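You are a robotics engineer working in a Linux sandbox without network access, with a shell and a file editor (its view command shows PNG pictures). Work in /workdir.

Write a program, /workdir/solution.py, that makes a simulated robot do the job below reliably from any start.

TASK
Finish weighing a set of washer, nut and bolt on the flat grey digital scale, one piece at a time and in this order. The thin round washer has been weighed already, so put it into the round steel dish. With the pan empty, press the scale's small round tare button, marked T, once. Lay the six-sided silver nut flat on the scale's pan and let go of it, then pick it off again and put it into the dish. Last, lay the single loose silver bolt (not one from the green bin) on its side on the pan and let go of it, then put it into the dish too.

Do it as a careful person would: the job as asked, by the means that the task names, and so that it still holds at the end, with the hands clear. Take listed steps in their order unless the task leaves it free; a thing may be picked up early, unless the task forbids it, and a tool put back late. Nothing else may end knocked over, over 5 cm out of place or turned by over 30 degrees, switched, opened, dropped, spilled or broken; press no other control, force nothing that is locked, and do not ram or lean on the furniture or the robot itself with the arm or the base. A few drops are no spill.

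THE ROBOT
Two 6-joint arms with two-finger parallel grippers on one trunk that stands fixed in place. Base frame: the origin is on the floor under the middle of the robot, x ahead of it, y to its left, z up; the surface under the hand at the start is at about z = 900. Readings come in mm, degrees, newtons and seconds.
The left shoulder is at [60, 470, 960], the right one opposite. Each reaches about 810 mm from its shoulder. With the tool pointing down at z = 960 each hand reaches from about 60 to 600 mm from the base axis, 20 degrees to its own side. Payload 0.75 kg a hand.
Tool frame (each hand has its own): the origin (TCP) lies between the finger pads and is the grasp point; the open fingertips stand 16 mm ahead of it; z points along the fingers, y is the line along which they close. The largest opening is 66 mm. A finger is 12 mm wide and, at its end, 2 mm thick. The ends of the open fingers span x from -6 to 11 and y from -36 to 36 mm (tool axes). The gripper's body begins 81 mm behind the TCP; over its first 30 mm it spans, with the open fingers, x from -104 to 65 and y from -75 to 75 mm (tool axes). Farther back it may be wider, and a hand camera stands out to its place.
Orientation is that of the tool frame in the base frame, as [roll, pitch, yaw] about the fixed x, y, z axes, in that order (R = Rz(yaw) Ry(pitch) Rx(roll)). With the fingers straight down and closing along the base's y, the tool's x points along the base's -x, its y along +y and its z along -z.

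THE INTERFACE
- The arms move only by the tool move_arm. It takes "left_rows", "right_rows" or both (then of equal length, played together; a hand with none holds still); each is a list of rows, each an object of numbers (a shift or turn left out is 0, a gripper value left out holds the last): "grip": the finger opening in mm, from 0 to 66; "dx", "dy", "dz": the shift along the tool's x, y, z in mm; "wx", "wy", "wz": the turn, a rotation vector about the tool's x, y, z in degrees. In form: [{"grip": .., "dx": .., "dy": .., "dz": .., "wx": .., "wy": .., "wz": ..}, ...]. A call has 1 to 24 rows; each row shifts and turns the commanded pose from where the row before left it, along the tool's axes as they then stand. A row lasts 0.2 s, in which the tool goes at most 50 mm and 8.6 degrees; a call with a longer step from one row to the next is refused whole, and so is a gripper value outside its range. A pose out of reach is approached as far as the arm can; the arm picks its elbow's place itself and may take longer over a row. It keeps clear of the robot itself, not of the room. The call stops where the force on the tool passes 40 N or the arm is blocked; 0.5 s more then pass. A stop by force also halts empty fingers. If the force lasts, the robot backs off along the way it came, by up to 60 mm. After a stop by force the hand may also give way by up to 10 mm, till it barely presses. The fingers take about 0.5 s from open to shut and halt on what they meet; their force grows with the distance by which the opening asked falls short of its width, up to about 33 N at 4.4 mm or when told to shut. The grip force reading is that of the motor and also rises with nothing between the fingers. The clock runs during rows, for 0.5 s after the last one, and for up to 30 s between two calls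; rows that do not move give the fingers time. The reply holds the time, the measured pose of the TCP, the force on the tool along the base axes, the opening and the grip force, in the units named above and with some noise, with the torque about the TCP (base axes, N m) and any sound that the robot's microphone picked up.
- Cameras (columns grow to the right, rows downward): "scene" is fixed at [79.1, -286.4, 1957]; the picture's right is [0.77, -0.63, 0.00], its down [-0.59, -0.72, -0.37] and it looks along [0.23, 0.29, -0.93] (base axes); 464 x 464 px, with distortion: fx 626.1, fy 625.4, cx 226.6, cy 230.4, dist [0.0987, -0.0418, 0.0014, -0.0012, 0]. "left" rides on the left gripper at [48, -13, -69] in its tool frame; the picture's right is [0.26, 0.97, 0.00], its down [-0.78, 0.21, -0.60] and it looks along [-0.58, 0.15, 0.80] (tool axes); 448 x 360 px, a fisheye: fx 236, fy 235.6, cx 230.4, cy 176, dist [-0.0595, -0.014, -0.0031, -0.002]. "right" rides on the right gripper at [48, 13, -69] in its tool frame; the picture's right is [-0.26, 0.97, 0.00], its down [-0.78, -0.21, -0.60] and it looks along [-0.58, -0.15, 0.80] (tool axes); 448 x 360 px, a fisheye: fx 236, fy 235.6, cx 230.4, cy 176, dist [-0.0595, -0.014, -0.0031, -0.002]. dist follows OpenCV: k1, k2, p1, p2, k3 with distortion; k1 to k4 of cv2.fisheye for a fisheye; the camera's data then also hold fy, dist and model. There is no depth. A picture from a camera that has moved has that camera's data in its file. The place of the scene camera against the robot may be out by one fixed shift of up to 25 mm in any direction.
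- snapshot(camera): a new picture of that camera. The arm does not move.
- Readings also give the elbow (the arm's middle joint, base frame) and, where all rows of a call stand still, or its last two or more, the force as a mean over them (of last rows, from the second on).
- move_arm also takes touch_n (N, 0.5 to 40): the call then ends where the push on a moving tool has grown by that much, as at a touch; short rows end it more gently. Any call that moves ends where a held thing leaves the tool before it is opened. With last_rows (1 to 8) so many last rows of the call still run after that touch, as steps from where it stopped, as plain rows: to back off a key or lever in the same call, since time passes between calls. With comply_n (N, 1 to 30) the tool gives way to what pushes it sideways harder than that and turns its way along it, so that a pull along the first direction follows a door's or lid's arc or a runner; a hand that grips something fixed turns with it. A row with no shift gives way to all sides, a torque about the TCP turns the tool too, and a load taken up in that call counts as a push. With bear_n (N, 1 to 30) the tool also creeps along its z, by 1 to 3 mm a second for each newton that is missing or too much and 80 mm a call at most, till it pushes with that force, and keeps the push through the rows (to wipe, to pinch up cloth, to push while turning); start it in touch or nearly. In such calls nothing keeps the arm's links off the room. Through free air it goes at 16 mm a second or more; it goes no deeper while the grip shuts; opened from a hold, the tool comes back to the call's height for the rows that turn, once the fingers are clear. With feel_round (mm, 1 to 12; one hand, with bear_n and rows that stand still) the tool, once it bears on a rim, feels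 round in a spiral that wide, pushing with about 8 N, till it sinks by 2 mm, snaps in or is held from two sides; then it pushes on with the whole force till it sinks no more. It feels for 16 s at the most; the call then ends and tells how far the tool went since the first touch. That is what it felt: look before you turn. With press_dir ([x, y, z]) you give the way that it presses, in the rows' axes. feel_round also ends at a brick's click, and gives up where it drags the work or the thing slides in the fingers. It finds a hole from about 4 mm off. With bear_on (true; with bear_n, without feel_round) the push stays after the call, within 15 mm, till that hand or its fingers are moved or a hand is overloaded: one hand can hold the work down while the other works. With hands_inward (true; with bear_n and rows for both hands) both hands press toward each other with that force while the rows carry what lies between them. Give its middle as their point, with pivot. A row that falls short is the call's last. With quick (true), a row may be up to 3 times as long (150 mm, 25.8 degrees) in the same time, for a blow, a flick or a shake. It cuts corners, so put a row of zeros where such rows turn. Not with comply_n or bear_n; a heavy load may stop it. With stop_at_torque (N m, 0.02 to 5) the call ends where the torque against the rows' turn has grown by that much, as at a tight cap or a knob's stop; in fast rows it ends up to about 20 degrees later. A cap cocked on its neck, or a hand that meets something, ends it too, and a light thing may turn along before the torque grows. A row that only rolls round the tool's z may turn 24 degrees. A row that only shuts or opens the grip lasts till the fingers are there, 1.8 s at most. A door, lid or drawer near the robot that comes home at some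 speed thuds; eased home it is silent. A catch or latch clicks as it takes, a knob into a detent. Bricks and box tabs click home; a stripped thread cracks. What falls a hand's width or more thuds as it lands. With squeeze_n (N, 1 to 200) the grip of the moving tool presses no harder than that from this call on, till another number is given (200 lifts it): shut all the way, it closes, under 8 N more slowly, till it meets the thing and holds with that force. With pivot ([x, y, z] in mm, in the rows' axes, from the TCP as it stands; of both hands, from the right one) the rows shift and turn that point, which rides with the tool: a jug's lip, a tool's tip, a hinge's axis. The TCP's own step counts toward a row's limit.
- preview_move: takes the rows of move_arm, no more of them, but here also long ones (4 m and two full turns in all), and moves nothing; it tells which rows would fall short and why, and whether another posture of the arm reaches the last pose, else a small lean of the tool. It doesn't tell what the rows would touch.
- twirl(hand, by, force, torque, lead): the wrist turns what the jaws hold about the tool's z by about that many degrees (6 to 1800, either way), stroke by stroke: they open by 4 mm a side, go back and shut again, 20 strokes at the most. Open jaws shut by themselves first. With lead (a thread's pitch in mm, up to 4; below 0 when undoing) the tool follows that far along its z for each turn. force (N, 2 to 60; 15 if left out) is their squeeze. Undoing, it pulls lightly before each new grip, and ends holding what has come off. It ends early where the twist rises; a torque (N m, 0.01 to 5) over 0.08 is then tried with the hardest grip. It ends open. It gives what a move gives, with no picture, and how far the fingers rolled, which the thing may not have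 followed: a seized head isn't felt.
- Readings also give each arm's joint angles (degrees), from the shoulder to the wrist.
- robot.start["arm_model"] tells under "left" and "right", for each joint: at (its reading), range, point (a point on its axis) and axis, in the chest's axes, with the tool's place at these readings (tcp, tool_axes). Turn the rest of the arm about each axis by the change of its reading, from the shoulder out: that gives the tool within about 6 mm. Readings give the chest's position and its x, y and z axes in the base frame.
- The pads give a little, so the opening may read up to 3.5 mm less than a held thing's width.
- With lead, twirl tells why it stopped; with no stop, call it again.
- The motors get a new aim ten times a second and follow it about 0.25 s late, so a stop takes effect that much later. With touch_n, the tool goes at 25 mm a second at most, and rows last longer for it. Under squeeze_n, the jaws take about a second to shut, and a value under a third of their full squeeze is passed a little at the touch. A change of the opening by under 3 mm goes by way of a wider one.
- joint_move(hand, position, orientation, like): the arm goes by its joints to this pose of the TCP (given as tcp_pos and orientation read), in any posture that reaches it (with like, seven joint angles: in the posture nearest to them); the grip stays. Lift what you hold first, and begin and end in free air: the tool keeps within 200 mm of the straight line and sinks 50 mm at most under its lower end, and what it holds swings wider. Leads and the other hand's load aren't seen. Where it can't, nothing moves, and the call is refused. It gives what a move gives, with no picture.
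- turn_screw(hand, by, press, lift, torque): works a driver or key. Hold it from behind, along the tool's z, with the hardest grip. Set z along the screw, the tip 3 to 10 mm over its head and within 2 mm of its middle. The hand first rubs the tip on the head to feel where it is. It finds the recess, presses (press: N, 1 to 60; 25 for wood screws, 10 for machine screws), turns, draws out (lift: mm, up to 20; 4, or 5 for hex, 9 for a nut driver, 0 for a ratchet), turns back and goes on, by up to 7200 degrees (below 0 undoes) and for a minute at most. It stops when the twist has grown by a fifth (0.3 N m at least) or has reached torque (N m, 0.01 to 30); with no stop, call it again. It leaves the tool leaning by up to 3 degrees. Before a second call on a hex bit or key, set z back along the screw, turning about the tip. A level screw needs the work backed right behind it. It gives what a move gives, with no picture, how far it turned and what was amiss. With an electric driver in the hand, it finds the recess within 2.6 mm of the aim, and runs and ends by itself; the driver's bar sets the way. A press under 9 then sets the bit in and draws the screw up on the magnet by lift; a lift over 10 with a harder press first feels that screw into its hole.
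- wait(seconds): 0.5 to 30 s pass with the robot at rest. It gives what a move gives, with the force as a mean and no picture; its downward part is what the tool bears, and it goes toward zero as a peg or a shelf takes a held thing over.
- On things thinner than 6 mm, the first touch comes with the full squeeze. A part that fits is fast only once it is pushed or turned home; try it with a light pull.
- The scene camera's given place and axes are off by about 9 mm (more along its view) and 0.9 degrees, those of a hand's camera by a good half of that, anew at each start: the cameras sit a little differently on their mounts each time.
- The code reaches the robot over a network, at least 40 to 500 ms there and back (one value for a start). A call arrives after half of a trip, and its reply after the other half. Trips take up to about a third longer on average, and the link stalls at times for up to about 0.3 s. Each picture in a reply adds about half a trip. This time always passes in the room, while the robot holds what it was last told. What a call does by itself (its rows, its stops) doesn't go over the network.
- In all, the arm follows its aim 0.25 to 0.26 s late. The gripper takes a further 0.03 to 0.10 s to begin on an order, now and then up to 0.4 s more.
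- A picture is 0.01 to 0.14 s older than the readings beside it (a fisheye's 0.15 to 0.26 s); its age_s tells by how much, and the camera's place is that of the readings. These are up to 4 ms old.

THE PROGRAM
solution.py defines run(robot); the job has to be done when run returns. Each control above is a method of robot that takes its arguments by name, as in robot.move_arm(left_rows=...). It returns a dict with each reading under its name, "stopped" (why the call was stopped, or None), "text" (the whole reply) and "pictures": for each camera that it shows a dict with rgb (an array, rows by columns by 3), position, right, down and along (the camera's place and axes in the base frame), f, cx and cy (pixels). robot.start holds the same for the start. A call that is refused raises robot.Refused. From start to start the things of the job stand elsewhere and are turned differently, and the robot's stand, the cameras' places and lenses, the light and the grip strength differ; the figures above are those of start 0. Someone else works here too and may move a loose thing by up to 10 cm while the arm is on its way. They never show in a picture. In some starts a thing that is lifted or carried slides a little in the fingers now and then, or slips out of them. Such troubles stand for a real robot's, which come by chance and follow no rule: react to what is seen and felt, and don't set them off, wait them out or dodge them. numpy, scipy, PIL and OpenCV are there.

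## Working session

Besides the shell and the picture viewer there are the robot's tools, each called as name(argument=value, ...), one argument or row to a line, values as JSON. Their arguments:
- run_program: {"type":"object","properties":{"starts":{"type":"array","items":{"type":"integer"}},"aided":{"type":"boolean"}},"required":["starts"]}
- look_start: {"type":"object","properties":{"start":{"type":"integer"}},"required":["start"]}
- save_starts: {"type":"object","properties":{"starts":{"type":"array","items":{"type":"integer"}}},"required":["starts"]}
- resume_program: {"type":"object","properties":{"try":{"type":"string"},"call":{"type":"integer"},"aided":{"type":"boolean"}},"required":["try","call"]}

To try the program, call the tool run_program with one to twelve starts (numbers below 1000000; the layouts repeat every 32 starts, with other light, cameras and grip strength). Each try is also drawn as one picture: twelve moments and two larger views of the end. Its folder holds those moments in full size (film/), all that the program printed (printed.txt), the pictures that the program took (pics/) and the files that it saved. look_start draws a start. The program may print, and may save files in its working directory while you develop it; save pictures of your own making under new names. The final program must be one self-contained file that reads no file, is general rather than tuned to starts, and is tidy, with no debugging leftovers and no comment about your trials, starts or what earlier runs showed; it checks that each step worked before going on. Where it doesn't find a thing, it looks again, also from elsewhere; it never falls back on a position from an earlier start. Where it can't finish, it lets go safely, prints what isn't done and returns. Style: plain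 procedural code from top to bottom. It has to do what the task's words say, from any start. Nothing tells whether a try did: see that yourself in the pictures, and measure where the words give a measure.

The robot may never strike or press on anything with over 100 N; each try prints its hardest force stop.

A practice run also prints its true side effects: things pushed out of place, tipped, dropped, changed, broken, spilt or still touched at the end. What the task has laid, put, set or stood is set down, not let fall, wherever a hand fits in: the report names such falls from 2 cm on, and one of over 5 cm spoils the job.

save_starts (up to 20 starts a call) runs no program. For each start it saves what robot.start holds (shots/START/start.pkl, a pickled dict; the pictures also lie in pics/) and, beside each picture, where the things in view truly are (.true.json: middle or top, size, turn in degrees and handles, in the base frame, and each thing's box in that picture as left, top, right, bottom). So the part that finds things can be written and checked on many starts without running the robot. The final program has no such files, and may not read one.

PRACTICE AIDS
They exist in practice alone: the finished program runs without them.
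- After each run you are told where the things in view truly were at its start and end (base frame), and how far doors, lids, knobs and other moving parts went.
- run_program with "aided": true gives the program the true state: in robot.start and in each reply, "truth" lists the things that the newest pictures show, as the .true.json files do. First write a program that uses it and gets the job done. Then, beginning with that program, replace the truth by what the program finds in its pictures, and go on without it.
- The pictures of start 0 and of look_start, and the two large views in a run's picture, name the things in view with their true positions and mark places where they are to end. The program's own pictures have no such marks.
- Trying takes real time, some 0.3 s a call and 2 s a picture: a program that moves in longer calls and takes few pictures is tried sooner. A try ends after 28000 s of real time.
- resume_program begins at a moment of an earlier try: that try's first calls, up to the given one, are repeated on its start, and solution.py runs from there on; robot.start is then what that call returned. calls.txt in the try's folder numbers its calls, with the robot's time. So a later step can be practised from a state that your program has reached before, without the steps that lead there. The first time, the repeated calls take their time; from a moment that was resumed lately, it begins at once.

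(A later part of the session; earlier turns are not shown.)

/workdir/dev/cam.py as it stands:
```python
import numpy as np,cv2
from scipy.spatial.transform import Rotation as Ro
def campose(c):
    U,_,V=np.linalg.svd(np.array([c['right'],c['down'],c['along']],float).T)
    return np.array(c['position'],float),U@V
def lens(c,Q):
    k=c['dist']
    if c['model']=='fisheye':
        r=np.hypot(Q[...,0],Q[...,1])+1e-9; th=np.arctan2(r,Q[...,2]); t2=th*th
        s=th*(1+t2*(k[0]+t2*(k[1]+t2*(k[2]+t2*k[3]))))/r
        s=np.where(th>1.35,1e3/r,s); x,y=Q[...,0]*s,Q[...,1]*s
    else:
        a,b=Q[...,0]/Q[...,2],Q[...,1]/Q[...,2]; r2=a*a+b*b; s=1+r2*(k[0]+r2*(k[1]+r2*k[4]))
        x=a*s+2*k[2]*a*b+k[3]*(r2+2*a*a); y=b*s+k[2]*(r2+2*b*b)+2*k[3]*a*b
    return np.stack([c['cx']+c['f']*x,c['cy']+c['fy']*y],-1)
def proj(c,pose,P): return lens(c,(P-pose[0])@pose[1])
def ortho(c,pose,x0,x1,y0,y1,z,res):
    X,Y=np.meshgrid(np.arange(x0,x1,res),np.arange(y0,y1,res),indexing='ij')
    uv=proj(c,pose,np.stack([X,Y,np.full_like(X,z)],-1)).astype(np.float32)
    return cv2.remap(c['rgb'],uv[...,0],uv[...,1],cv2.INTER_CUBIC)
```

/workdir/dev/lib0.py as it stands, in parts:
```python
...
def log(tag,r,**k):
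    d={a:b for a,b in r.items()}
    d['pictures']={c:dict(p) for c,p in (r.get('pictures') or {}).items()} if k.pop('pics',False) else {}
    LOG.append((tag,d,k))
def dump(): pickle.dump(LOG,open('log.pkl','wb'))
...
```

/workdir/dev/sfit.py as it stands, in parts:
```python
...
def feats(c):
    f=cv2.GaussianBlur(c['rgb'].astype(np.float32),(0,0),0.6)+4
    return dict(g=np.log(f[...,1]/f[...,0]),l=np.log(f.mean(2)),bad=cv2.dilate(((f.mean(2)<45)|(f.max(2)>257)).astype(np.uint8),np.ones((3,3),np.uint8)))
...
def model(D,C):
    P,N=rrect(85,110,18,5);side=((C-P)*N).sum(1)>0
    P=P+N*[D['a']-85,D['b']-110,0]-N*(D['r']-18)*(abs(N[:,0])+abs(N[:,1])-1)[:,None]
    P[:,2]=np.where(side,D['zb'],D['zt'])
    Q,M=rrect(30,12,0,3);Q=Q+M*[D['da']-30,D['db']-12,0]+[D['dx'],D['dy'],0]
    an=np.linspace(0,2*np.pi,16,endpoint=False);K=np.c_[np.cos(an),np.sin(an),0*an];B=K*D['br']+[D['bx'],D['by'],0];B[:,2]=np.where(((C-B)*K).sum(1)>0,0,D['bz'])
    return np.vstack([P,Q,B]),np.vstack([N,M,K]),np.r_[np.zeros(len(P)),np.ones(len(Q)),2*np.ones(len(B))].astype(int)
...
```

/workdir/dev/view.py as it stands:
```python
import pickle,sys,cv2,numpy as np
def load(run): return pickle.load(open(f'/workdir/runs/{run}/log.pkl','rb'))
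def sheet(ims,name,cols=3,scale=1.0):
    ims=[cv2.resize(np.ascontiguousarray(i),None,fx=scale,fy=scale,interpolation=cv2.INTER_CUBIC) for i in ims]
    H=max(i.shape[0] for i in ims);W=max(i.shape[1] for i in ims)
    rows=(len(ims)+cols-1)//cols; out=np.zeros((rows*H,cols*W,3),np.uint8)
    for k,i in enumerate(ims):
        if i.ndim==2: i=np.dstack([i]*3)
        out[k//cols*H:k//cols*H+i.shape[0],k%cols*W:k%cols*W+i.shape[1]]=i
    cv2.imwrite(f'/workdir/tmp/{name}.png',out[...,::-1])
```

run_program(
  starts=[0,4,5,6],
  aided=true,
)

```text
start 0: the program ran to its end; ended at 158 s after 115 calls; force stops 0; side effects: none; picture: runs/004_start0/film.png
truly, at the start (base frame, mm): washer middle [471.0, -65.0, 919.0], turned -98.0 degrees; steel parts dish middle [302.0, -46.0, 915.0], turned -177.0 degrees; digital scale tare button middle [425.0, 86.0, 919.0], slid to -0.0 (shut 0.0, open 2.0); nut middle [426.0, -162.0, 904.0], turned 138.0 degrees; digital scale pan top [480.0, -18.0, 918.0], turned 180.0 degrees; bolt middle [279.0, 162.0, 909.0], turned 65.0 degrees; digital scale middle [480.0, 0.0, 909.0], turned 180.0 degrees; rubber stamp middle [560.0, -790.0, 939.0], turned 0.0 degrees; link arm middle [617.0, -680.0, 907.0], turned 0.0 degrees; link arm middle [617.0, -625.0, 907.0], turned 0.0 degrees; beige nutrunner bit middle [531.0, -169.0, 1003.0], turned to 0.0 degrees (shut 0.0, open 360.0); ink pad middle [580.0, -910.0, 908.0], turned 0.0 degrees; work bench fixture clamp middle [637.0, 3.0, 1013.0], turned to 31.0 degrees (shut 0.0, open 95.0); silver link arm bush middle [660.0, -680.0, 920.0], slid to 0.0 (shut 0.0, open 10.0); link arm middle [617.0, -570.0, 907.0], turned 0.0 degrees; blue link arm bush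 middle [660.0, -625.0, 920.0], slid to 0.0 (shut 0.0, open 10.0)
truly, at the end (base frame, mm): washer middle [471.0, -65.0, 919.0], turned -98.0 degrees; steel parts dish middle [302.0, -46.0, 915.0], turned -177.0 degrees; digital scale tare button middle [425.0, 86.0, 919.0], slid to -0.0 (shut 0.0, open 2.0); nut middle [426.0, -162.0, 904.0], turned 138.0 degrees; digital scale pan top [480.0, -18.0, 918.0], turned 180.0 degrees; bolt middle [279.0, 162.0, 909.0], turned 65.0 degrees; latch plate middle [576.0, -450.0, 906.0], turned 0.0 degrees; latch plate left screw middle [590.0, -430.0, 915.0], turned to 0.0 degrees (shut 0.0, open 1080.0); latch plate right screw middle [585.0, -320.0, 915.0], turned to 0.0 degrees (shut 0.0, open 1080.0); latch plate middle [571.0, -300.0, 906.0], turned 0.0 degrees; latch plate right screw middle [590.0, -470.0, 915.0], turned to 0.0 degrees (shut 0.0, open 1080.0); beige nutrunner bit middle [531.0, -169.0, 1003.0], turned to 0.0 degrees (shut 0.0, open 360.0); latch plate left screw middle [585.0, -280.0, 915.0], turned to 0.0 degrees (shut 0.0, open 1080.0); link arm middle [617.0, -570.0, 907.0], turned 0.0 degrees; microfibre cloth middle [676.0, 461.0, 903.0]; black link arm bush middle [660.0, -570.0, 920.0], slid to 0.0 (shut 0.0, open 10.0)
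truly, parts that move: digital scale tare button slides from 0 (shut) to 2 (open) mm: -0 at the start, -0 to -0 on the way, -0 at the end; beige nutrunner bit turns from 0 (shut) to 360 (open) degrees: 0 at the start, 0 to 0 on the way, 0 at the end; work bench fixture clamp turns from 0 (shut) to 95 (open) degrees: 31 at the start, 31 to 31 on the way, 31 at the end; silver link arm bush slides from 0 (shut) to 10 (open) mm: 0 at the start, 0 to 0 on the way, 0 at the end; blue link arm bush slides from 0 (shut) to 10 (open) mm: 0 at the start, 0 to 0 on the way, 0 at the end; tester on key slides from 0 (shut) to 2 (open) mm: -0 at the start, -0 to -0 on the way, -0 at the end; latch plate right screw turns from 0 (shut) to 1080 (open) degrees: 0 at the start, 0 to 0 on the way, 0 at the end; latch plate left screw turns from 0 (shut) to 1080 (open) degrees: 0 at the start, 0 to 0 on the way, 0 at the end

start 4: the program ran to its end; ended at 147 s after 103 calls; force stops 0; side effects: none; picture: runs/004_start4/film.png
truly, at the start (base frame, mm): washer middle [455.0, -78.0, 919.0], turned -146.0 degrees; steel parts dish middle [318.0, -52.0, 915.0], turned -2.0 degrees; digital scale tare button middle [425.0, 36.0, 919.0], slid to -0.0 (shut 0.0, open 2.0); nut middle [292.0, -218.0, 904.0], turned -110.0 degrees; digital scale pan top [480.0, -68.0, 918.0], turned 180.0 degrees; bolt middle [336.0, 74.0, 909.0], turned -92.0 degrees; beige nutrunner bit middle [531.0, -219.0, 1003.0], turned to 0.0 degrees (shut 0.0, open 360.0); digital scale middle [480.0, -50.0, 909.0], turned 180.0 degrees; latch plate left screw middle [585.0, -330.0, 915.0], turned to 0.0 degrees (shut 0.0, open 1080.0); work bench fixture clamp middle [637.0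, -47.0, 1013.0], turned to 31.0 degrees (shut 0.0, open 95.0); latch plate middle [571.0, -350.0, 906.0], turned 0.0 degrees; latch plate right screw middle [585.0, -370.0, 915.0], turned to 0.0 degrees (shut 0.0, open 1080.0)
truly, at the end (base frame, mm): washer middle [455.0, -78.0, 919.0], turned -146.0 degrees; steel parts dish middle [318.0, -52.0, 915.0], turned -2.0 degrees; digital scale tare button middle [425.0, 36.0, 919.0], slid to -0.0 (shut 0.0, open 2.0); nut middle [292.0, -218.0, 904.0], turned -110.0 degrees; digital scale pan top [480.0, -68.0, 918.0], turned 180.0 degrees; bolt middle [336.0, 74.0, 909.0], turned -92.0 degrees; beige nutrunner bit middle [531.0, -219.0, 1003.0], turned to 0.0 degrees (shut 0.0, open 360.0); latch plate middle [571.0, -350.0, 906.0], turned 0.0 degrees; latch plate right screw middle [585.0, -370.0, 915.0], turned to 0.0 degrees (shut 0.0, open 1080.0); latch plate left screw middle [585.0, -330.0, 915.0], turned to 0.0 degrees (shut 0.0, open 1080.0); latch plate middle [576.0, -500.0, 906.0], turned 0.0 degrees; latch plate left screw middle [590.0, -480.0, 915.0], turned to 0.0 degrees (shut 0.0, open 1080.0); latch plate right screw middle [590.0, -520.0, 915.0], turned to 0.0 degrees (shut 0.0, open 1080.0); link arm middle [617.0, -620.0, 907.0], turned 0.0 degrees; microfibre cloth middle [676.0, 411.0, 903.0]; latch plate middle [696.0, -355.0, 906.0], turned 0.0 degrees
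truly, parts that move: digital scale tare button slides from 0 (shut) to 2 (open) mm: -0 at the start, -0 to -0 on the way, -0 at the end; beige nutrunner bit turns from 0 (shut) to 360 (open) degrees: 0 at the start, 0 to 0 on the way, 0 at the end; latch plate left screw turns from 0 (shut) to 1080 (open) degrees: 0 at the start, 0 to 0 on the way, 0 at the end; work bench fixture clamp turns from 0 (shut) to 95 (open) degrees: 31 at the start, 31 to 31 on the way, 31 at the end; latch plate right screw turns from 0 (shut) to 1080 (open) degrees: 0 at the start, 0 to 0 on the way, 0 at the end; work bench fixture swing stop turns from -90 (shut) to 0 (open) degrees: -90 at the start, -90 to -90 on the way, -90 at the end; beige nutrunner direction switch turns from 0 (shut) to 46 (open) degrees: -0 at the start, -0 to -0 on the way, -0 at the end; latch plate left screw turns from 0 (shut) to 1080 (open) degrees: 0 at the start, 0 to 0 on the way, 0 at the end
skip left -90 70 0 [ 54.  56.   4.   0. 119.  -0.]
skip left -90 70 60 [ 54.  60.  -4.   0. 123.  60.]
skip left -90 70 -60 [ 54.  52.  12.  -0. 115. -60.]
skip left -90 70 -120 [  54.   52.   13.   -0.  115. -120.]

start 5: the program ran to its end; ended at 93 s after 72 calls; force stops 0; side effects: none; picture: runs/004_start5/film.png
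truly, at the start (base frame, mm): washer middle [442.0, -164.0, 919.0], turned 21.0 degrees; steel parts dish middle [323.0, -44.0, 915.0], turned -91.0 degrees; digital scale tare button middle [425.0, -14.0, 919.0], slid to -0.0 (shut 0.0, open 2.0); nut middle [340.0, -192.0, 904.0], turned 30.0 degrees; digital scale pan top [480.0, -118.0, 918.0], turned 180.0 degrees; bolt middle [389.0, 154.0, 909.0], turned 114.0 degrees; beige nutrunner bit middle [531.0, -269.0, 1003.0], turned to 0.0 degrees (shut 0.0, open 360.0); digital scale middle [480.0, -100.0, 909.0], turned 180.0 degrees; work bench fixture clamp middle [637.0, -97.0, 1013.0], turned to 31.0 degrees (shut 0.0, open 95.0); latch plate middle [571.0, -400.0, 906.0], turned 0.0 degrees
truly, at the end (base frame, mm): washer middle [442.0, -164.0, 919.0], turned 21.0 degrees; steel parts dish middle [323.0, -44.0, 915.0], turned -91.0 degrees; digital scale tare button middle [425.0, -14.0, 919.0], slid to -0.0 (shut 0.0, open 2.0); nut middle [340.0, -192.0, 904.0], turned 30.0 degrees; digital scale pan top [480.0, -118.0, 918.0], turned 180.0 degrees; bolt middle [389.0, 154.0, 909.0], turned 114.0 degrees; beige nutrunner bit middle [531.0, -269.0, 1003.0], turned to 0.0 degrees (shut 0.0, open 360.0); latch plate middle [571.0, -400.0, 906.0], turned 0.0 degrees; latch plate right screw middle [585.0, -420.0, 915.0], turned to 0.0 degrees (shut 0.0, open 1080.0); latch plate left screw middle [585.0, -380.0, 915.0], turned to 0.0 degrees (shut 0.0, open 1080.0); latch plate left screw middle [590.0, -530.0, 915.0], turned to 0.0 degrees (shut 0.0, open 1080.0); latch plate middle [576.0, -550.0, 906.0], turned 0.0 degrees; digital scale middle [480.0, -100.0, 909.0], turned 180.0 degrees; microfibre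 cloth middle [676.0, 361.0, 903.0]; latch plate middle [696.0, -405.0, 906.0], turned 0.0 degrees; link arm middle [617.0, -670.0, 907.0], turned 0.0 degrees
truly, parts that move: digital scale tare button slides from 0 (shut) to 2 (open) mm: -0 at the start, -0 to -0 on the way, -0 at the end; beige nutrunner bit turns from 0 (shut) to 360 (open) degrees: 0 at the start, 0 to 0 on the way, 0 at the end; work bench fixture clamp turns from 0 (shut) to 95 (open) degrees: 31 at the start, 31 to 31 on the way, 31 at the end; tester on key slides from 0 (shut) to 2 (open) mm: -0 at the start, -0 to -0 on the way, -0 at the end; tester zero key slides from 0 (shut) to 2 (open) mm: -0 at the start, -0 to -0 on the way, -0 at the end; latch plate left screw turns from 0 (shut) to 1080 (open) degrees: 0 at the start, 0 to 0 on the way, 0 at the end; latch plate right screw turns from 0 (shut) to 1080 (open) degrees: 0 at the start, 0 to 0 on the way, 0 at the end; work bench fixture swing stop turns from -90 (shut) to 0 (open) degrees: -90 at the start, -90 to -90 on the way, -90 at the end
skip left -70 0 0 [58. 59.  4. -0. 92.  0.]
skip left -70 0 0 [58. 59.  4. -0. 92.  0.]
skip left -70 0 0 [58. 59.  4. -0. 92.  0.]
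skip left -60 40 45 [ 62.  63.   1. -19.  99.  45.]
skip left -60 40 -45 [ 50.  63.   1.  19.  99. -45.]
skip left -90 70 0 [ 57.  54.  13.   0. 112.  -0.]
skip left -90 70 60 [ 57.  52.  16.  -1. 110.  58.]
skip left -90 70 -60 [ 56.  52.  16.   1. 111. -58.]
skip left -90 70 -120 [  56.   56.    9.    2.  114. -114.]
skip left -110 90 -170 [  57.   48.   22.    0.  110. -168.]
skip left -110 90 0 [ 57.  49.  21.   0. 110.  -0.]
skip left -110 90 110 [ 57.  50.  18.  -0. 112. 110.]
skip left -110 90 165 [ 57.  49.  19.  -0. 111. 164.]
skip left -110 90 60 [ 57.  47.  25.  -0. 108.  60.]

start 6: the program ran to its end; ended at 144 s after 115 calls; force stops 0; side effects: none; picture: runs/004_start6/film.png
truly, at the start (base frame, mm): washer middle [421.0, -20.0, 919.0], turned 135.0 degrees; steel parts dish middle [318.0, -39.0, 915.0], turned 179.0 degrees; digital scale tare button middle [425.0, 86.0, 919.0], slid to -0.0 (shut 0.0, open 2.0); nut middle [379.0, -166.0, 904.0], turned 22.0 degrees; digital scale pan top [480.0, -18.0, 918.0], turned 180.0 degrees; bolt middle [383.0, 238.0, 909.0], turned 51.0 degrees; beige nutrunner bit middle [531.0, -169.0, 1003.0], turned to 0.0 degrees (shut 0.0, open 360.0); digital scale middle [480.0, 0.0, 909.0], turned 180.0 degrees; work bench fixture clamp middle [637.0, 3.0, 1013.0], turned to 31.0 degrees (shut 0.0, open 95.0); latch plate left screw middle [585.0, -280.0, 915.0], turned to 0.0 degrees (shut 0.0, open 1080.0); latch plate middle [571.0, -300.0, 906.0], turned 0.0 degrees; latch plate right screw middle [585.0, -320.0, 915.0], turned to 0.0 degrees (shut 0.0, open 1080.0)
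truly, at the end (base frame, mm): washer middle [421.0, -20.0, 919.0], turned 135.0 degrees; steel parts dish middle [318.0, -39.0, 915.0], turned 179.0 degrees; digital scale tare button middle [425.0, 86.0, 919.0], slid to -0.0 (shut 0.0, open 2.0); nut middle [379.0, -166.0, 904.0], turned 22.0 degrees; digital scale pan top [480.0, -18.0, 918.0], turned 180.0 degrees; bolt middle [383.0, 238.0, 909.0], turned 51.0 degrees; latch plate middle [576.0, -450.0, 906.0], turned 0.0 degrees; latch plate left screw middle [590.0, -430.0, 915.0], turned to 0.0 degrees (shut 0.0, open 1080.0); latch plate right screw middle [585.0, -320.0, 915.0], turned to 0.0 degrees (shut 0.0, open 1080.0); latch plate middle [571.0, -300.0, 906.0], turned 0.0 degrees; latch plate right screw middle [590.0, -470.0, 915.0], turned to 0.0 degrees (shut 0.0, open 1080.0); beige nutrunner bit middle [531.0, -169.0, 1003.0], turned to 0.0 degrees (shut 0.0, open 360.0); latch plate left screw middle [585.0, -280.0, 915.0], turned to 0.0 degrees (shut 0.0, open 1080.0); link arm middle [617.0, -570.0, 907.0], turned 0.0 degrees; microfibre cloth middle [676.0, 461.0, 903.0]; black link arm bush middle [660.0, -570.0, 920.0], slid to 0.0 (shut 0.0, open 10.0)
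truly, parts that move: digital scale tare button slides from 0 (shut) to 2 (open) mm: -0 at the start, -0 to -0 on the way, -0 at the end; beige nutrunner bit turns from 0 (shut) to 360 (open) degrees: 0 at the start, 0 to 0 on the way, 0 at the end; work bench fixture clamp turns from 0 (shut) to 95 (open) degrees: 31 at the start, 31 to 31 on the way, 31 at the end; latch plate left screw turns from 0 (shut) to 1080 (open) degrees: 0 at the start, 0 to 0 on the way, 0 at the end; latch plate right screw turns from 0 (shut) to 1080 (open) degrees: 0 at the start, 0 to 0 on the way, 0 at the end; work bench fixture swing stop turns from -90 (shut) to 0 (open) degrees: -90 at the start, -90 to -90 on the way, -90 at the end; beige nutrunner direction switch turns from 0 (shut) to 46 (open) degrees: -0 at the start, -0 to -0 on the way, -0 at the end; latch plate left washer slides from 0 (shut) to 4 (open) mm: 0 at the start, 0 to 0 on the way, 0 at the end
```

```bash
cd /workdir/dev; cat > ffit.py <<'E'
from cam import *
from scipy.optimize import least_squares
from scipy.ndimage import map_coordinates,correlate1d
FM=dict(ax=4.5,ay=0.,bx=-4.5,by=0.,bz=16.,t=1.0,cx=12.,cy=12.,dx=-6.,dy=0.,gs=1.)
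def nominal(r,h):
    R=Ro.from_euler('xyz',r[h+'_orientation'],degrees=True).as_matrix();p=campose(r['pictures'][h])
    return R.T@(p[0]-r[h+'_tcp_pos']),R.T@p[1]
def fmodel(M,g):
    P=[];Q=[];seg=[];I=[]
    for s in(1,-1):
        v=lambda x,y,z:np.array([x,s*(M['gs']*g/2+y),z])
        A=v(M['ax'],M['ay'],16);B=v(M['bx'],M['by'],M['bz']);A2=v(M['ax'],M['ay']+M['t'],16);C=v(M['cx'],M['cy'],-4);D=v(M['dx'],M['dy'],-4)
        for k,(a,b,n,lo) in enumerate([(A2,C,10,.12),(A,B,6,.25),(B,D,10,.15)]):
            for t in np.linspace(lo,1-(lo if k==1 else 0),n):
                P.append(a+(b-a)*t);Q.append((b-a)/np.linalg.norm(b-a)*(-1 if k==0 else 1)*s);seg.append(k+3*(s<0))
    return np.array(P),np.array(Q),np.array(seg)
def lum(c): return cv2.GaussianBlur(c['rgb'].astype(np.float32).mean(2),(0,0),.5)
def normals(c,pose,P,T):
    u=proj(c,pose,P);t=proj(c,pose,P+T*.3)-u;t/=np.linalg.norm(t,axis=1)[:,None];return u,np.c_[-t[:,1],t[:,0]]
def coarse(c,pose,M,g):
    l=np.log(lum(c)+20);P,T,seg=fmodel(M,g);u,n=normals(c,pose,P,T)
    G=np.stack(np.meshgrid(np.arange(-15,15.1,.75),np.arange(-15,15.1,.75),np.arange(-15,15.1,1.5),indexing='ij'),-1).reshape(-1,3)
    U=lens(c,(P[None]-pose[0]-G[:,None])@pose[1]);sm=lambda q:map_coordinates(l,[q[...,1],q[...,0]],order=1,mode='nearest')
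    sc=np.clip(sm(U+2*n)-sm(U-2*n),-.2,.7).mean(1);i=sc.argmax();return (pose[0]+G[i],pose[1]),sc[i]
def fmeasure(c,pose,M,g,reach):
    l=lum(c);P,T,seg=fmodel(M,g);u,n=normals(c,pose,P,T);s=np.arange(-reach-3,reach+3.01,.25);uv=u[:,None]+s[None,:,None]*n[:,None]
    pr=map_coordinates(l,[uv[...,1],uv[...,0]],order=1,mode='nearest');k=np.arange(-10,11)*.25;k=k*np.exp(-k*k/2/.8**2);k/=k[k>0].sum()
    d=correlate1d(pr,k,axis=1);d[:,:12]=0;d[:,-12:]=0;i=np.clip(d.argmax(1),1,len(s)-2);r=np.arange(len(P));a,b,e=d[r,i-1],d[r,i],d[r,i+1]
    return u+n*(s[i]+.25*np.clip(.5*(a-e)/(a-2*b+e-1e-9),-1,1))[:,None],n,b>25
def mv(p,x): return p[0]+x[:3],Ro.from_rotvec(np.radians(x[3:])).as_matrix()@p[1]
E
python3 - <<'E'
from view import *; from ffit import *
np.set_printoptions(suppress=True,linewidth=200)
cams=[]
for i in range(16):
    r=pickle.load(open(f'../shots/{i}/start.pkl','rb'))
    for h in('left','right'):
        V=[(r['pictures'][h],r[h+'_opening'])]
        run={0:'004_start0',4:'004_start4',5:'004_start5',6:'004_start6',2:'003_start2'}.get(i)
        if run: V+=[(e[1]['pictures'][h],round(e[1][h+'_opening'])) for e in load(run) if e[0]==h and e[1][h+'_opening']>10][:5]
        V[0]=(V[0][0],66)
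        cams.append([i,h,nominal(r,h),V,np.zeros(6)])
M=dict(FM)
for cm in cams:
    p,sc=coarse(cm[3][0][0],cm[2],M,66);cm[4][:3]=p[0]-cm[2][0]
keys=list(M)[:-1]
from scipy.sparse import lil_matrix
for reach in(6,4,2,2):
    ms=[[fmeasure(c,mv(cm[2],cm[4]),M,g,reach) for c,g in cm[3]] for cm in cams]
    def f(x,parts=False):
        m=dict(M);m.update(zip(keys,x));out=[];cache={}
        for j,cm in enumerate(cams):
            y=x[len(keys)+6*j:][:6];p=mv(cm[2],y);o=[y/[5,5,5,.5,.5,.5]*.3]
            for (c,g),(u,n,ok) in zip(cm[3],ms[j]):
                if g not in cache: cache[g]=fmodel(m,g)[0]
                o.append(((proj(c,p,cache[g])-u)*n).sum(1)[ok])
            out.append(np.concatenate(o))
        return out if parts else np.concatenate(out)
    x=np.r_[[M[k] for k in keys],np.concatenate([cm[4] for cm in cams])]
    pr=f(x,True);Sp=lil_matrix((sum(map(len,pr)),len(x)));o=0
    for j,q in enumerate(pr): Sp[o:o+len(q),:len(keys)]=1;Sp[o:o+len(q),len(keys)+6*j:len(keys)+6*j+6]=1;o+=len(q)
    from scipy.optimize._numdiff import approx_derivative
    s=least_squares(f,x,jac=lambda x:approx_derivative(f,x,method='2-point',sparsity=Sp).toarray(),loss='soft_l1',f_scale=.4,max_nfev=30);M.update(zip(keys,s.x))
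    for j,cm in enumerate(cams):cm[4]=s.x[len(keys)+6*j:][:6]
    print({k:round(float(v),2) for k,v in M.items()},np.median(abs(s.fun)))
X=np.array([cm[4] for cm in cams]);print(X.mean(0),X.std(0),abs(X).max(0))
print([round(float(np.median(abs(q))),2) for q in f(s.x,True)])
for h in('left','right'): print(np.mean([cm[2][0] for cm in cams if cm[1]==h],0),np.mean([cm[2][1] for cm in cams if cm[1]==h],0),np.mean([cm[4] for cm in cams if cm[1]==h],0))
pickle.dump((M,{(cm[0],cm[1]):mv(cm[2],cm[4]) for cm in cams}),open('../tmp/mounts.pkl','wb'))
ims=[]
for j,v in[(0,1),(0,3),(9,1),(9,3)]:
    cm=cams[j];c,g=cm[3][v];k=3.2;im=cv2.resize((255*(c['rgb']/255.)**.5).astype(np.uint8)[90:220,120:350],None,fx=k,fy=k,interpolation=cv2.INTER_CUBIC)
    for u in proj(c,mv(cm[2],cm[4]),fmodel(M,g)[0]):cv2.circle(im,tuple(((u-[120,90]+.5)*k).round().astype(int)),1,(255,0,0),-1)
    ims.append(im)
sheet(ims,'a',2,1)
E
```

```text
{'ax': 8.48, 'ay': -0.07, 'bx': -1.65, 'by': -0.03, 'bz': 16.11, 't': 1.36, 'cx': 12.07, 'cy': 9.77, 'dx': -7.68, 'dy': 1.55, 'gs': 1.0} 0.10846992440649861
{'ax': 8.11, 'ay': 0.11, 'bx': -1.42, 'by': -0.09, 'bz': 15.66, 't': 1.81, 'cx': 12.16, 'cy': 10.45, 'dx': -8.59, 'dy': 1.9, 'gs': 1.0} 0.09484059284557377
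{'ax': 8.09, 'ay': 0.12, 'bx': -1.47, 'by': -0.07, 'bz': 15.69, 't': 1.85, 'cx': 12.15, 'cy': 10.43, 'dx': -8.67, 'dy': 1.93, 'gs': 1.0} 0.09281404469397513
{'ax': 8.09, 'ay': 0.12, 'bx': -1.48, 'by': -0.07, 'bz': 15.7, 't': 1.85, 'cx': 12.15, 'cy': 10.42, 'dx': -8.68, 'dy': 1.93, 'gs': 1.0} 0.09292784819824633
[-0.27010605  0.74257997 -0.38199081  0.00906068  0.00325753 -0.04472432] [4.63423559 3.4946426  6.27920367 0.33658254 0.29887818 0.25920538] [10.55242254  8.62509771 12.09171042  0.67922253  0.76958516  0.64134268]
[0.12, 0.09, 0.09, 0.1, 0.08, 0.09, 0.09, 0.08, 0.13, 0.1, 0.1, 0.08, 0.08, 0.15, 0.08, 0.07, 0.1, 0.08, 0.08, 0.07, 0.1, 0.06, 0.09, 0.07, 0.08, 0.12, 0.07, 0.07, 0.08, 0.08, 0.08, 0.09]
[ 47.7348206  -12.58495485 -69.51878133] [[ 0.25614553 -0.77588666 -0.57653077]
 [ 0.96663756  0.20564428  0.15271153]
 [ 0.0000733  -0.59641308  0.80267697]] [-0.38886059 -0.64671378  0.52834176 -0.05674096 -0.06707394 -0.06027006]
[ 47.78368742  12.48552232 -68.84255123] [[-0.25592703 -0.77588521 -0.57662949]
 [ 0.9666953  -0.20547219 -0.15257734]
 [-0.00009847 -0.59647422  0.80263149]] [-0.1513515   2.13187372 -1.29232339  0.07486232  0.073589   -0.02917857]
```

View /workdir/tmp/a.png

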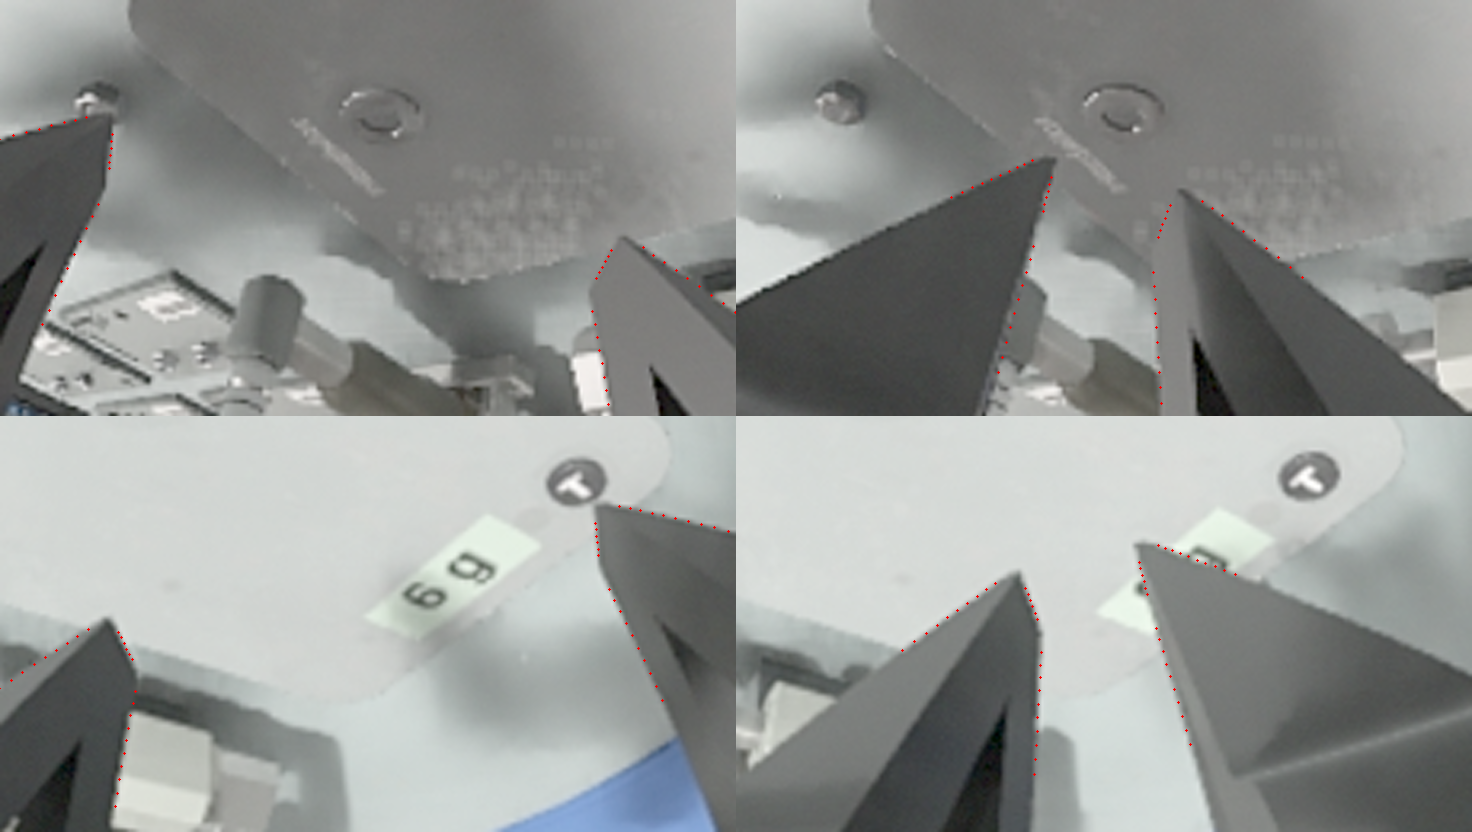

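```bash
cd /workdir/dev; cat > efit.py <<'E'
from view import *; from sfit import *; import kin
np.set_printoptions(suppress=True,linewidth=200)
D=dict(DIM);D.update(r=21.5,zt=-1.4,zb=-4.4,da=30.5,db=12.5,dy=85.8,dx=0.,br=8.6,bz=1.2)
M,mounts=pickle.load(open('../tmp/mounts.pkl','rb'))
def coarse(c,pose):
    F=feats(c);P,N,kind=model(D,pose[0]);k=kind<2;P,N,kind=P[k],N[k],kind[k];sg=np.where(kind==0,1,-1)
    g=cv2.GaussianBlur(F['g'],(0,0),1.5);bad=cv2.dilate(F['bad'],np.ones((5,5),np.uint8))
    best=(-1e9,None)
    a=np.radians(np.arange(-7,7.1,1.));W=np.stack(np.meshgrid(a,a,a[::2]),-1).reshape(-1,3);Rs=Ro.from_rotvec(W).as_matrix()@pose[1]
    for dz in(-8,0,8):
        C=pose[0]+[0,0,dz];v=[]
        for s in(-4,4):
            U=lens(c,np.einsum('pi,nij->npj',P+N*s-C,Rs));v.append(np.where(map_coordinates(bad,[U[...,1],U[...,0]],order=0,cval=1)>0,np.nan,map_coordinates(g,[U[...,1],U[...,0]],order=1)))
        d=(v[1]-v[0])*sg/.07;sc=np.nansum(np.where(d>2.2,0,np.clip(d,-1,1)),1);i=sc.argmax()
        if sc[i]>best[0]:best=(sc[i],(C,Rs[i]))
    return best[1]
if __name__=='__main__':
    out={}
    for run,i in[('004_start0',0),('004_start4',4),('004_start5',5),('004_start6',6)]:
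        L=load(run);st=L[0][1];S=np.array([t for t in st['truth'] if t['name']=='digital scale'][0]['centre'])+[0,0,9]
        for tag,r,k in L:
            if tag not in('left','right'):continue
            h=tag;c=r['pictures'][h];R=Ro.from_euler('xyz',r[h+'_orientation'],degrees=True).as_matrix();p=np.array(r[h+'_tcp_pos']);m=mounts[i,h]
            p0=(p+R@m[0]-S,R@m[1]);pose,ms,res=fit(c,coarse(c,p0),D,(10,6,3,2))
            Rt=pose[1]@m[1].T;pt=pose[0]+S-Rt@m[0]
            if i in(0,4):print(i,h[0],ms[2].sum(),np.median(abs(res)).round(2),'dp',(pt-p).round(1),'rot',np.degrees(Ro.from_matrix(Rt@R.T).as_rotvec()).round(1),np.array(r[h+'_joint angles'])[kin.J].round())
            out.setdefault((i,h),dict(m=kin.model(st,h),S=S,mount=m,views=[]))['views'].append(dict(q=np.array(r[h+'_joint angles'])[kin.J],p=p,R=R,pt=pt,Rt=Rt,ms=ms,pose=pose,c={a:b for a,b in c.items() if a!='rgb'},res=np.median(abs(res)),cmd=k['cmd'][h]))
    pickle.dump(out,open('../tmp/poses.pkl','wb'))
E
python3 efit.py
```

```text
0 r 183 0.21 dp [-1.8  2.9  1.9] rot [ 0.  -2.3  2.2] [53. 30. 55.  1. 71. -0.]
0 r 178 0.23 dp [-2.3  2.7  1.8] rot [ 0.1 -2.5  2.2] [53. 30. 54.  1. 71. -0.]
0 r 170 0.21 dp [-1.9  3.3  2. ] rot [-0.1 -2.3  2.2] [53. 30. 54.  1. 71. -0.]
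0 r 127 0.36 dp [-3.2  5.   1.4] rot [-0.  -2.5  2.6] [53. 28. 75.  1. 45. -0.]
0 r 129 0.28 dp [-0.7  1.9 -0.5] rot [ 0.2 -1.8  2.2] [ 43.  31.  59.  21.  76. -54.]
0 r 172 0.28 dp [-2.3  4.7  2.6] rot [-0.4 -1.9  2.5] [ 57.  31.  59. -19.  76.  54.]
0 r 175 0.19 dp [-1.1  4.2 -0.3] rot [ 0.1 -1.9  1.9] [ 50.  38.  38.   1. 105.   0.]
0 r 157 0.21 dp [-0.7  3.6 -0. ] rot [ 0.2 -1.4  2. ] [ 50.  38.  38.   1. 105. -60.]
0 r 142 0.3 dp [-1.2  5.   0.8] rot [-0.6 -1.7  1.8] [ 50.  38.  38.   1. 105.  60.]
0 r 39 0.13 dp [-5.   0.7 -8. ] rot [-0.6 -4.   1.9] [ 50.  38.  38.   1. 105. 120.]
0 r 21 0.12 dp [3.7 1.8 6.8] rot [1.6 0.7 1.4] [ 50.  31.  54.   1.  98. 170.]
0 r 176 0.25 dp [-0.4  2.9 -2.3] rot [ 0.6 -2.2  2.3] [50. 30. 54.  1. 98.  0.]
0 r 132 0.27 dp [0.5 5.4 4.2] rot [-1.1 -0.8  2.2] [  51.   30.   54.    1.   98. -110.]
0 r 45 0.21 dp [ 2.5 -0.9  8.8] rot [ 3.  -0.3  1.5] [  51.   30.   54.    1.   98. -165.]
0 r 137 0.2 dp [-0.7  3.7 -0.3] rot [ 0.2 -1.5  2.2] [ 50.  30.  54.   1.  98. -60.]
0 r 157 0.24 dp [0.9 2.6 1.9] rot [-0.  -1.8  2.6] [48.  6. 86.  1. 75. -1.]
0 r 186 0.33 dp [-0.6  1.8 -2.1] rot [-0.3 -2.4  2. ] [ 29.   6.  88.  20.  71. -52.]
0 r 109 0.36 dp [-4.6  4.1  8.2] rot [-0.7 -1.7  3.5] [ 58.   2. 104. -11.  51.  30.]
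0 l 169 0.3 dp [-3.6 -1.8  0.5] rot [-3.2  1.5 -0.2] [53. 30. 56.  0. 70.  0.]
0 l 146 0.25 dp [-3.3 -1.9  1.2] rot [-3.3  1.6 -0.1] [53. 30. 56.  0. 69.  0.]
0 l 160 0.26 dp [-3.2 -2.5  0.5] rot [-3.   1.5  0.1] [53. 30. 56.  0. 69.  0.]
0 l 110 0.26 dp [-0.5  1.5  2. ] rot [-3.3  1.   1.2] [53. 28. 76.  0. 44. -0.]
0 l 172 0.24 dp [-4.9 -1.7 -3.9] rot [-2.5  2.2  0.1] [ 57.  31.  61. -20.  74.  54.]
0 l 109 0.2 dp [-0.9 -2.1  6.6] rot [-3.8  1.3  1.1] [ 43.  31.  61.  20.  74. -55.]
0 l 144 0.28 dp [-5.2 -4.   0.4] rot [-3.5  1.9 -0.2] [ 50.  36.  42.   0. 102.  -0.]
0 l 156 0.23 dp [-4.8 -3.3 -0.7] rot [-3.4  1.7 -0.6] [ 50.  36.  42.   0. 102.  60.]
0 l 153 0.24 dp [-4.8 -2.7 -1. ] rot [-3.8  1.9 -0.7] [ 50.  36.  42.   0. 102. -60.]
0 l 69 0.24 dp [-5.7 -3.7 -1.2] rot [-3.1  1.8 -1. ] [  50.   36.   42.    0.  102. -120.]
0 l 52 0.32 dp [-3.8  2.8 -0.5] rot [-7.6  2.8  0.2] [  50.   30.   56.    0.   96. -170.]
0 l 141 0.3 dp [-5.2 -4.4 -0.3] rot [-3.6  2.  -0.1] [51. 29. 57.  0. 96. -1.]
0 l 65 0.22 dp [-5.7 -4.5 -0.7] rot [-3.3  1.8  0.2] [ 51.  29.  57.   0.  96. 110.]
0 l 106 0.2 dp [-5.9 -5.3 -0.8] rot [-2.7  1.6 -0.1] [ 51.  29.  57.   0.  96. 164.]
0 l 157 0.34 dp [-5.4 -4.1  0.8] rot [-3.3  2.2 -0.1] [51. 29. 56.  0. 96. 60.]
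0 l 164 0.25 dp [-5.  -3.2  1. ] rot [-3.8  1.5  0.3] [48.  6. 88.  0. 73. -0.]
0 l 149 0.23 dp [ 0.7 -1.8  4.2] rot [-4.8 -0.3  0.7] [ 29.   6.  89.  20.  70. -52.]
0 l 120 0.28 dp [-6.9  1.7  0.8] rot [-3.3  2.3  0.7] [ 58.   2. 106. -13.  49.  31.]
4 r 193 0.2 dp [ 3.1 -3.4 -4.3] rot [-2.4 -0.9 -0.4] [50. 21. 72.  0. 64.  0.]
4 r 179 0.21 dp [ 2.9 -3.4 -4.3] rot [-2.3 -1.  -0.4] [50. 21. 72.  0. 64. -0.]
4 r 165 0.18 dp [ 3.2 -3.3 -3.9] rot [-2.5 -0.9 -0.4] [50. 21. 71.  0. 64. -0.]
4 r 146 0.21 dp [ 0.9 -0.3 -5.1] rot [-2.5 -0.5  0.4] [50. 20. 88.  0. 39. -0.]
4 r 168 0.27 dp [ 1.1 -2.8 -5.7] rot [-3.4  0.4  0.4] [ 39.  22.  75.  21.  69. -58.]
4 r 169 0.24 dp [ 4.6 -1.9  0.4] rot [-2.5 -1.9 -0.8] [ 54.  22.  75. -21.  69.  57.]
4 r 147 0.23 dp [ 3.7 -3.5 -2.1] rot [-3.3 -1.5 -1.2] [47. 25. 61.  0. 94.  0.]
4 r 169 0.24 dp [ 4.  -3.3 -1.5] rot [-3.3 -1.  -1.1] [ 47.  25.  61.   0.  95. -60.]
4 r 171 0.21 dp [ 3.8 -2.2 -1. ] rot [-4.  -1.4 -1.2] [47. 25. 61.  0. 94. 60.]
4 r 45 0.17 dp [ 6.  -1.5  1.3] rot [-4.2 -0.2 -1.2] [ 47.  25.  61.   0.  94. 120.]
4 r 37 0.09 dp [ 7.4  1.7 13.1] rot [-4.2 -0.4 -0.9] [ 47.  21.  70.   0.  91. 170.]
4 r 159 0.19 dp [ 4.4 -3.8 -2.4] rot [-3.2 -1.5 -0.9] [47. 20. 71.  0. 91.  0.]
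4 r 139 0.2 dp [ 5.6 -2.1  3.4] rot [-4.8 -0.6 -0.7] [  47.   20.   71.   -0.   91. -110.]
4 r 46 0.24 dp [5.  1.2 4.5] rot [-6.1 -1.4 -0.4] [  47.   20.   71.   -0.   91. -165.]
4 r 152 0.19 dp [ 4.1 -3.8 -1.2] rot [-3.4 -1.  -0.8] [ 47.  20.  71.  -0.  91. -60.]
4 r 139 0.2 dp [ 4.8 -4.4 -1.8] rot [-3.  -0.6 -0.3] [43. -1. 97.  0. 71. -0.]
4 r 151 0.27 dp [ 1.1 -1.6 -6.3] rot [-2.8  1.1  0.2] [ 23.   0.  96.  20.  68. -53.]
4 r 103 0.24 dp [ 5.5 -3.8  0.9] rot [-2.6 -1.   0.7] [ 54.  -5. 114. -14.  48.  33.]
4 l 164 0.23 dp [-6.5 -3.3  6.1] rot [-5.8  4.1  6.3] [56. 44. 30. -0. 80.  0.]
4 l 167 0.25 dp [-6.7 -3.5  4.9] rot [-5.6  3.8  6.2] [56. 45. 30. -0. 80.  0.]
4 l 159 0.22 dp [-6.6 -3.5  6.2] rot [-5.6  4.1  6.4] [56. 45. 30. -0. 81.  0.]
4 l 103 0.33 dp [-4.5 -3.1  8.5] rot [-6.1  4.9  7.7] [56. 37. 62. -0. 50.  0.]
4 l 184 0.3 dp [-7.4 -4.2  0.5] rot [-6.5  2.6  6.1] [ 59.  42.  41. -19.  81.  51.]
4 l 108 0.2 dp [-3.5 -3.2  9.3] rot [-4.1  4.3  7.6] [ 47.  42.  42.  19.  82. -51.]
4 l 44 0.36 dp [-5.2 -0.9  6.5] rot [-2.8  3.5  6.9] [  48.   54.   16.   15.  109. -108.]
4 l 170 0.28 dp [-7.3 -1.2  4. ] rot [-3.3  2.3  7.1] [ 48.  54.  16.  15. 109.  62.]
4 l 92 0.21 dp [-9.3 -2.6  3. ] rot [-2.3  1.2  7. ] [ 48.  54.  17.  15. 108. 172.]
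4 l 84 0.2 dp [-8.3 -4.4  3.3] rot [-1.5  1.5  7.1] [ 48.  52.  22.  15. 106. 173.]
4 l 154 0.23 dp [-7.4 -2.4  4. ] rot [-2.9  2.2  7.2] [ 48.  51.  23.  15. 106.  71.]
4 l 172 0.25 dp [-3.9 -3.9  7.3] rot [-4.6  3.4  7.9] [48. 17. 78. 13. 70.  7.]
4 l 126 0.32 dp [ 1.6 -0.8  8.3] rot [-4.2  3.4  9. ] [ 31.  14.  90.  33.  62. -48.]
4 l 132 0.22 dp [-3.7 -3.5  5.3] rot [-5.9  4.3  7.9] [59. 16. 90. -1. 49. 37.]
```

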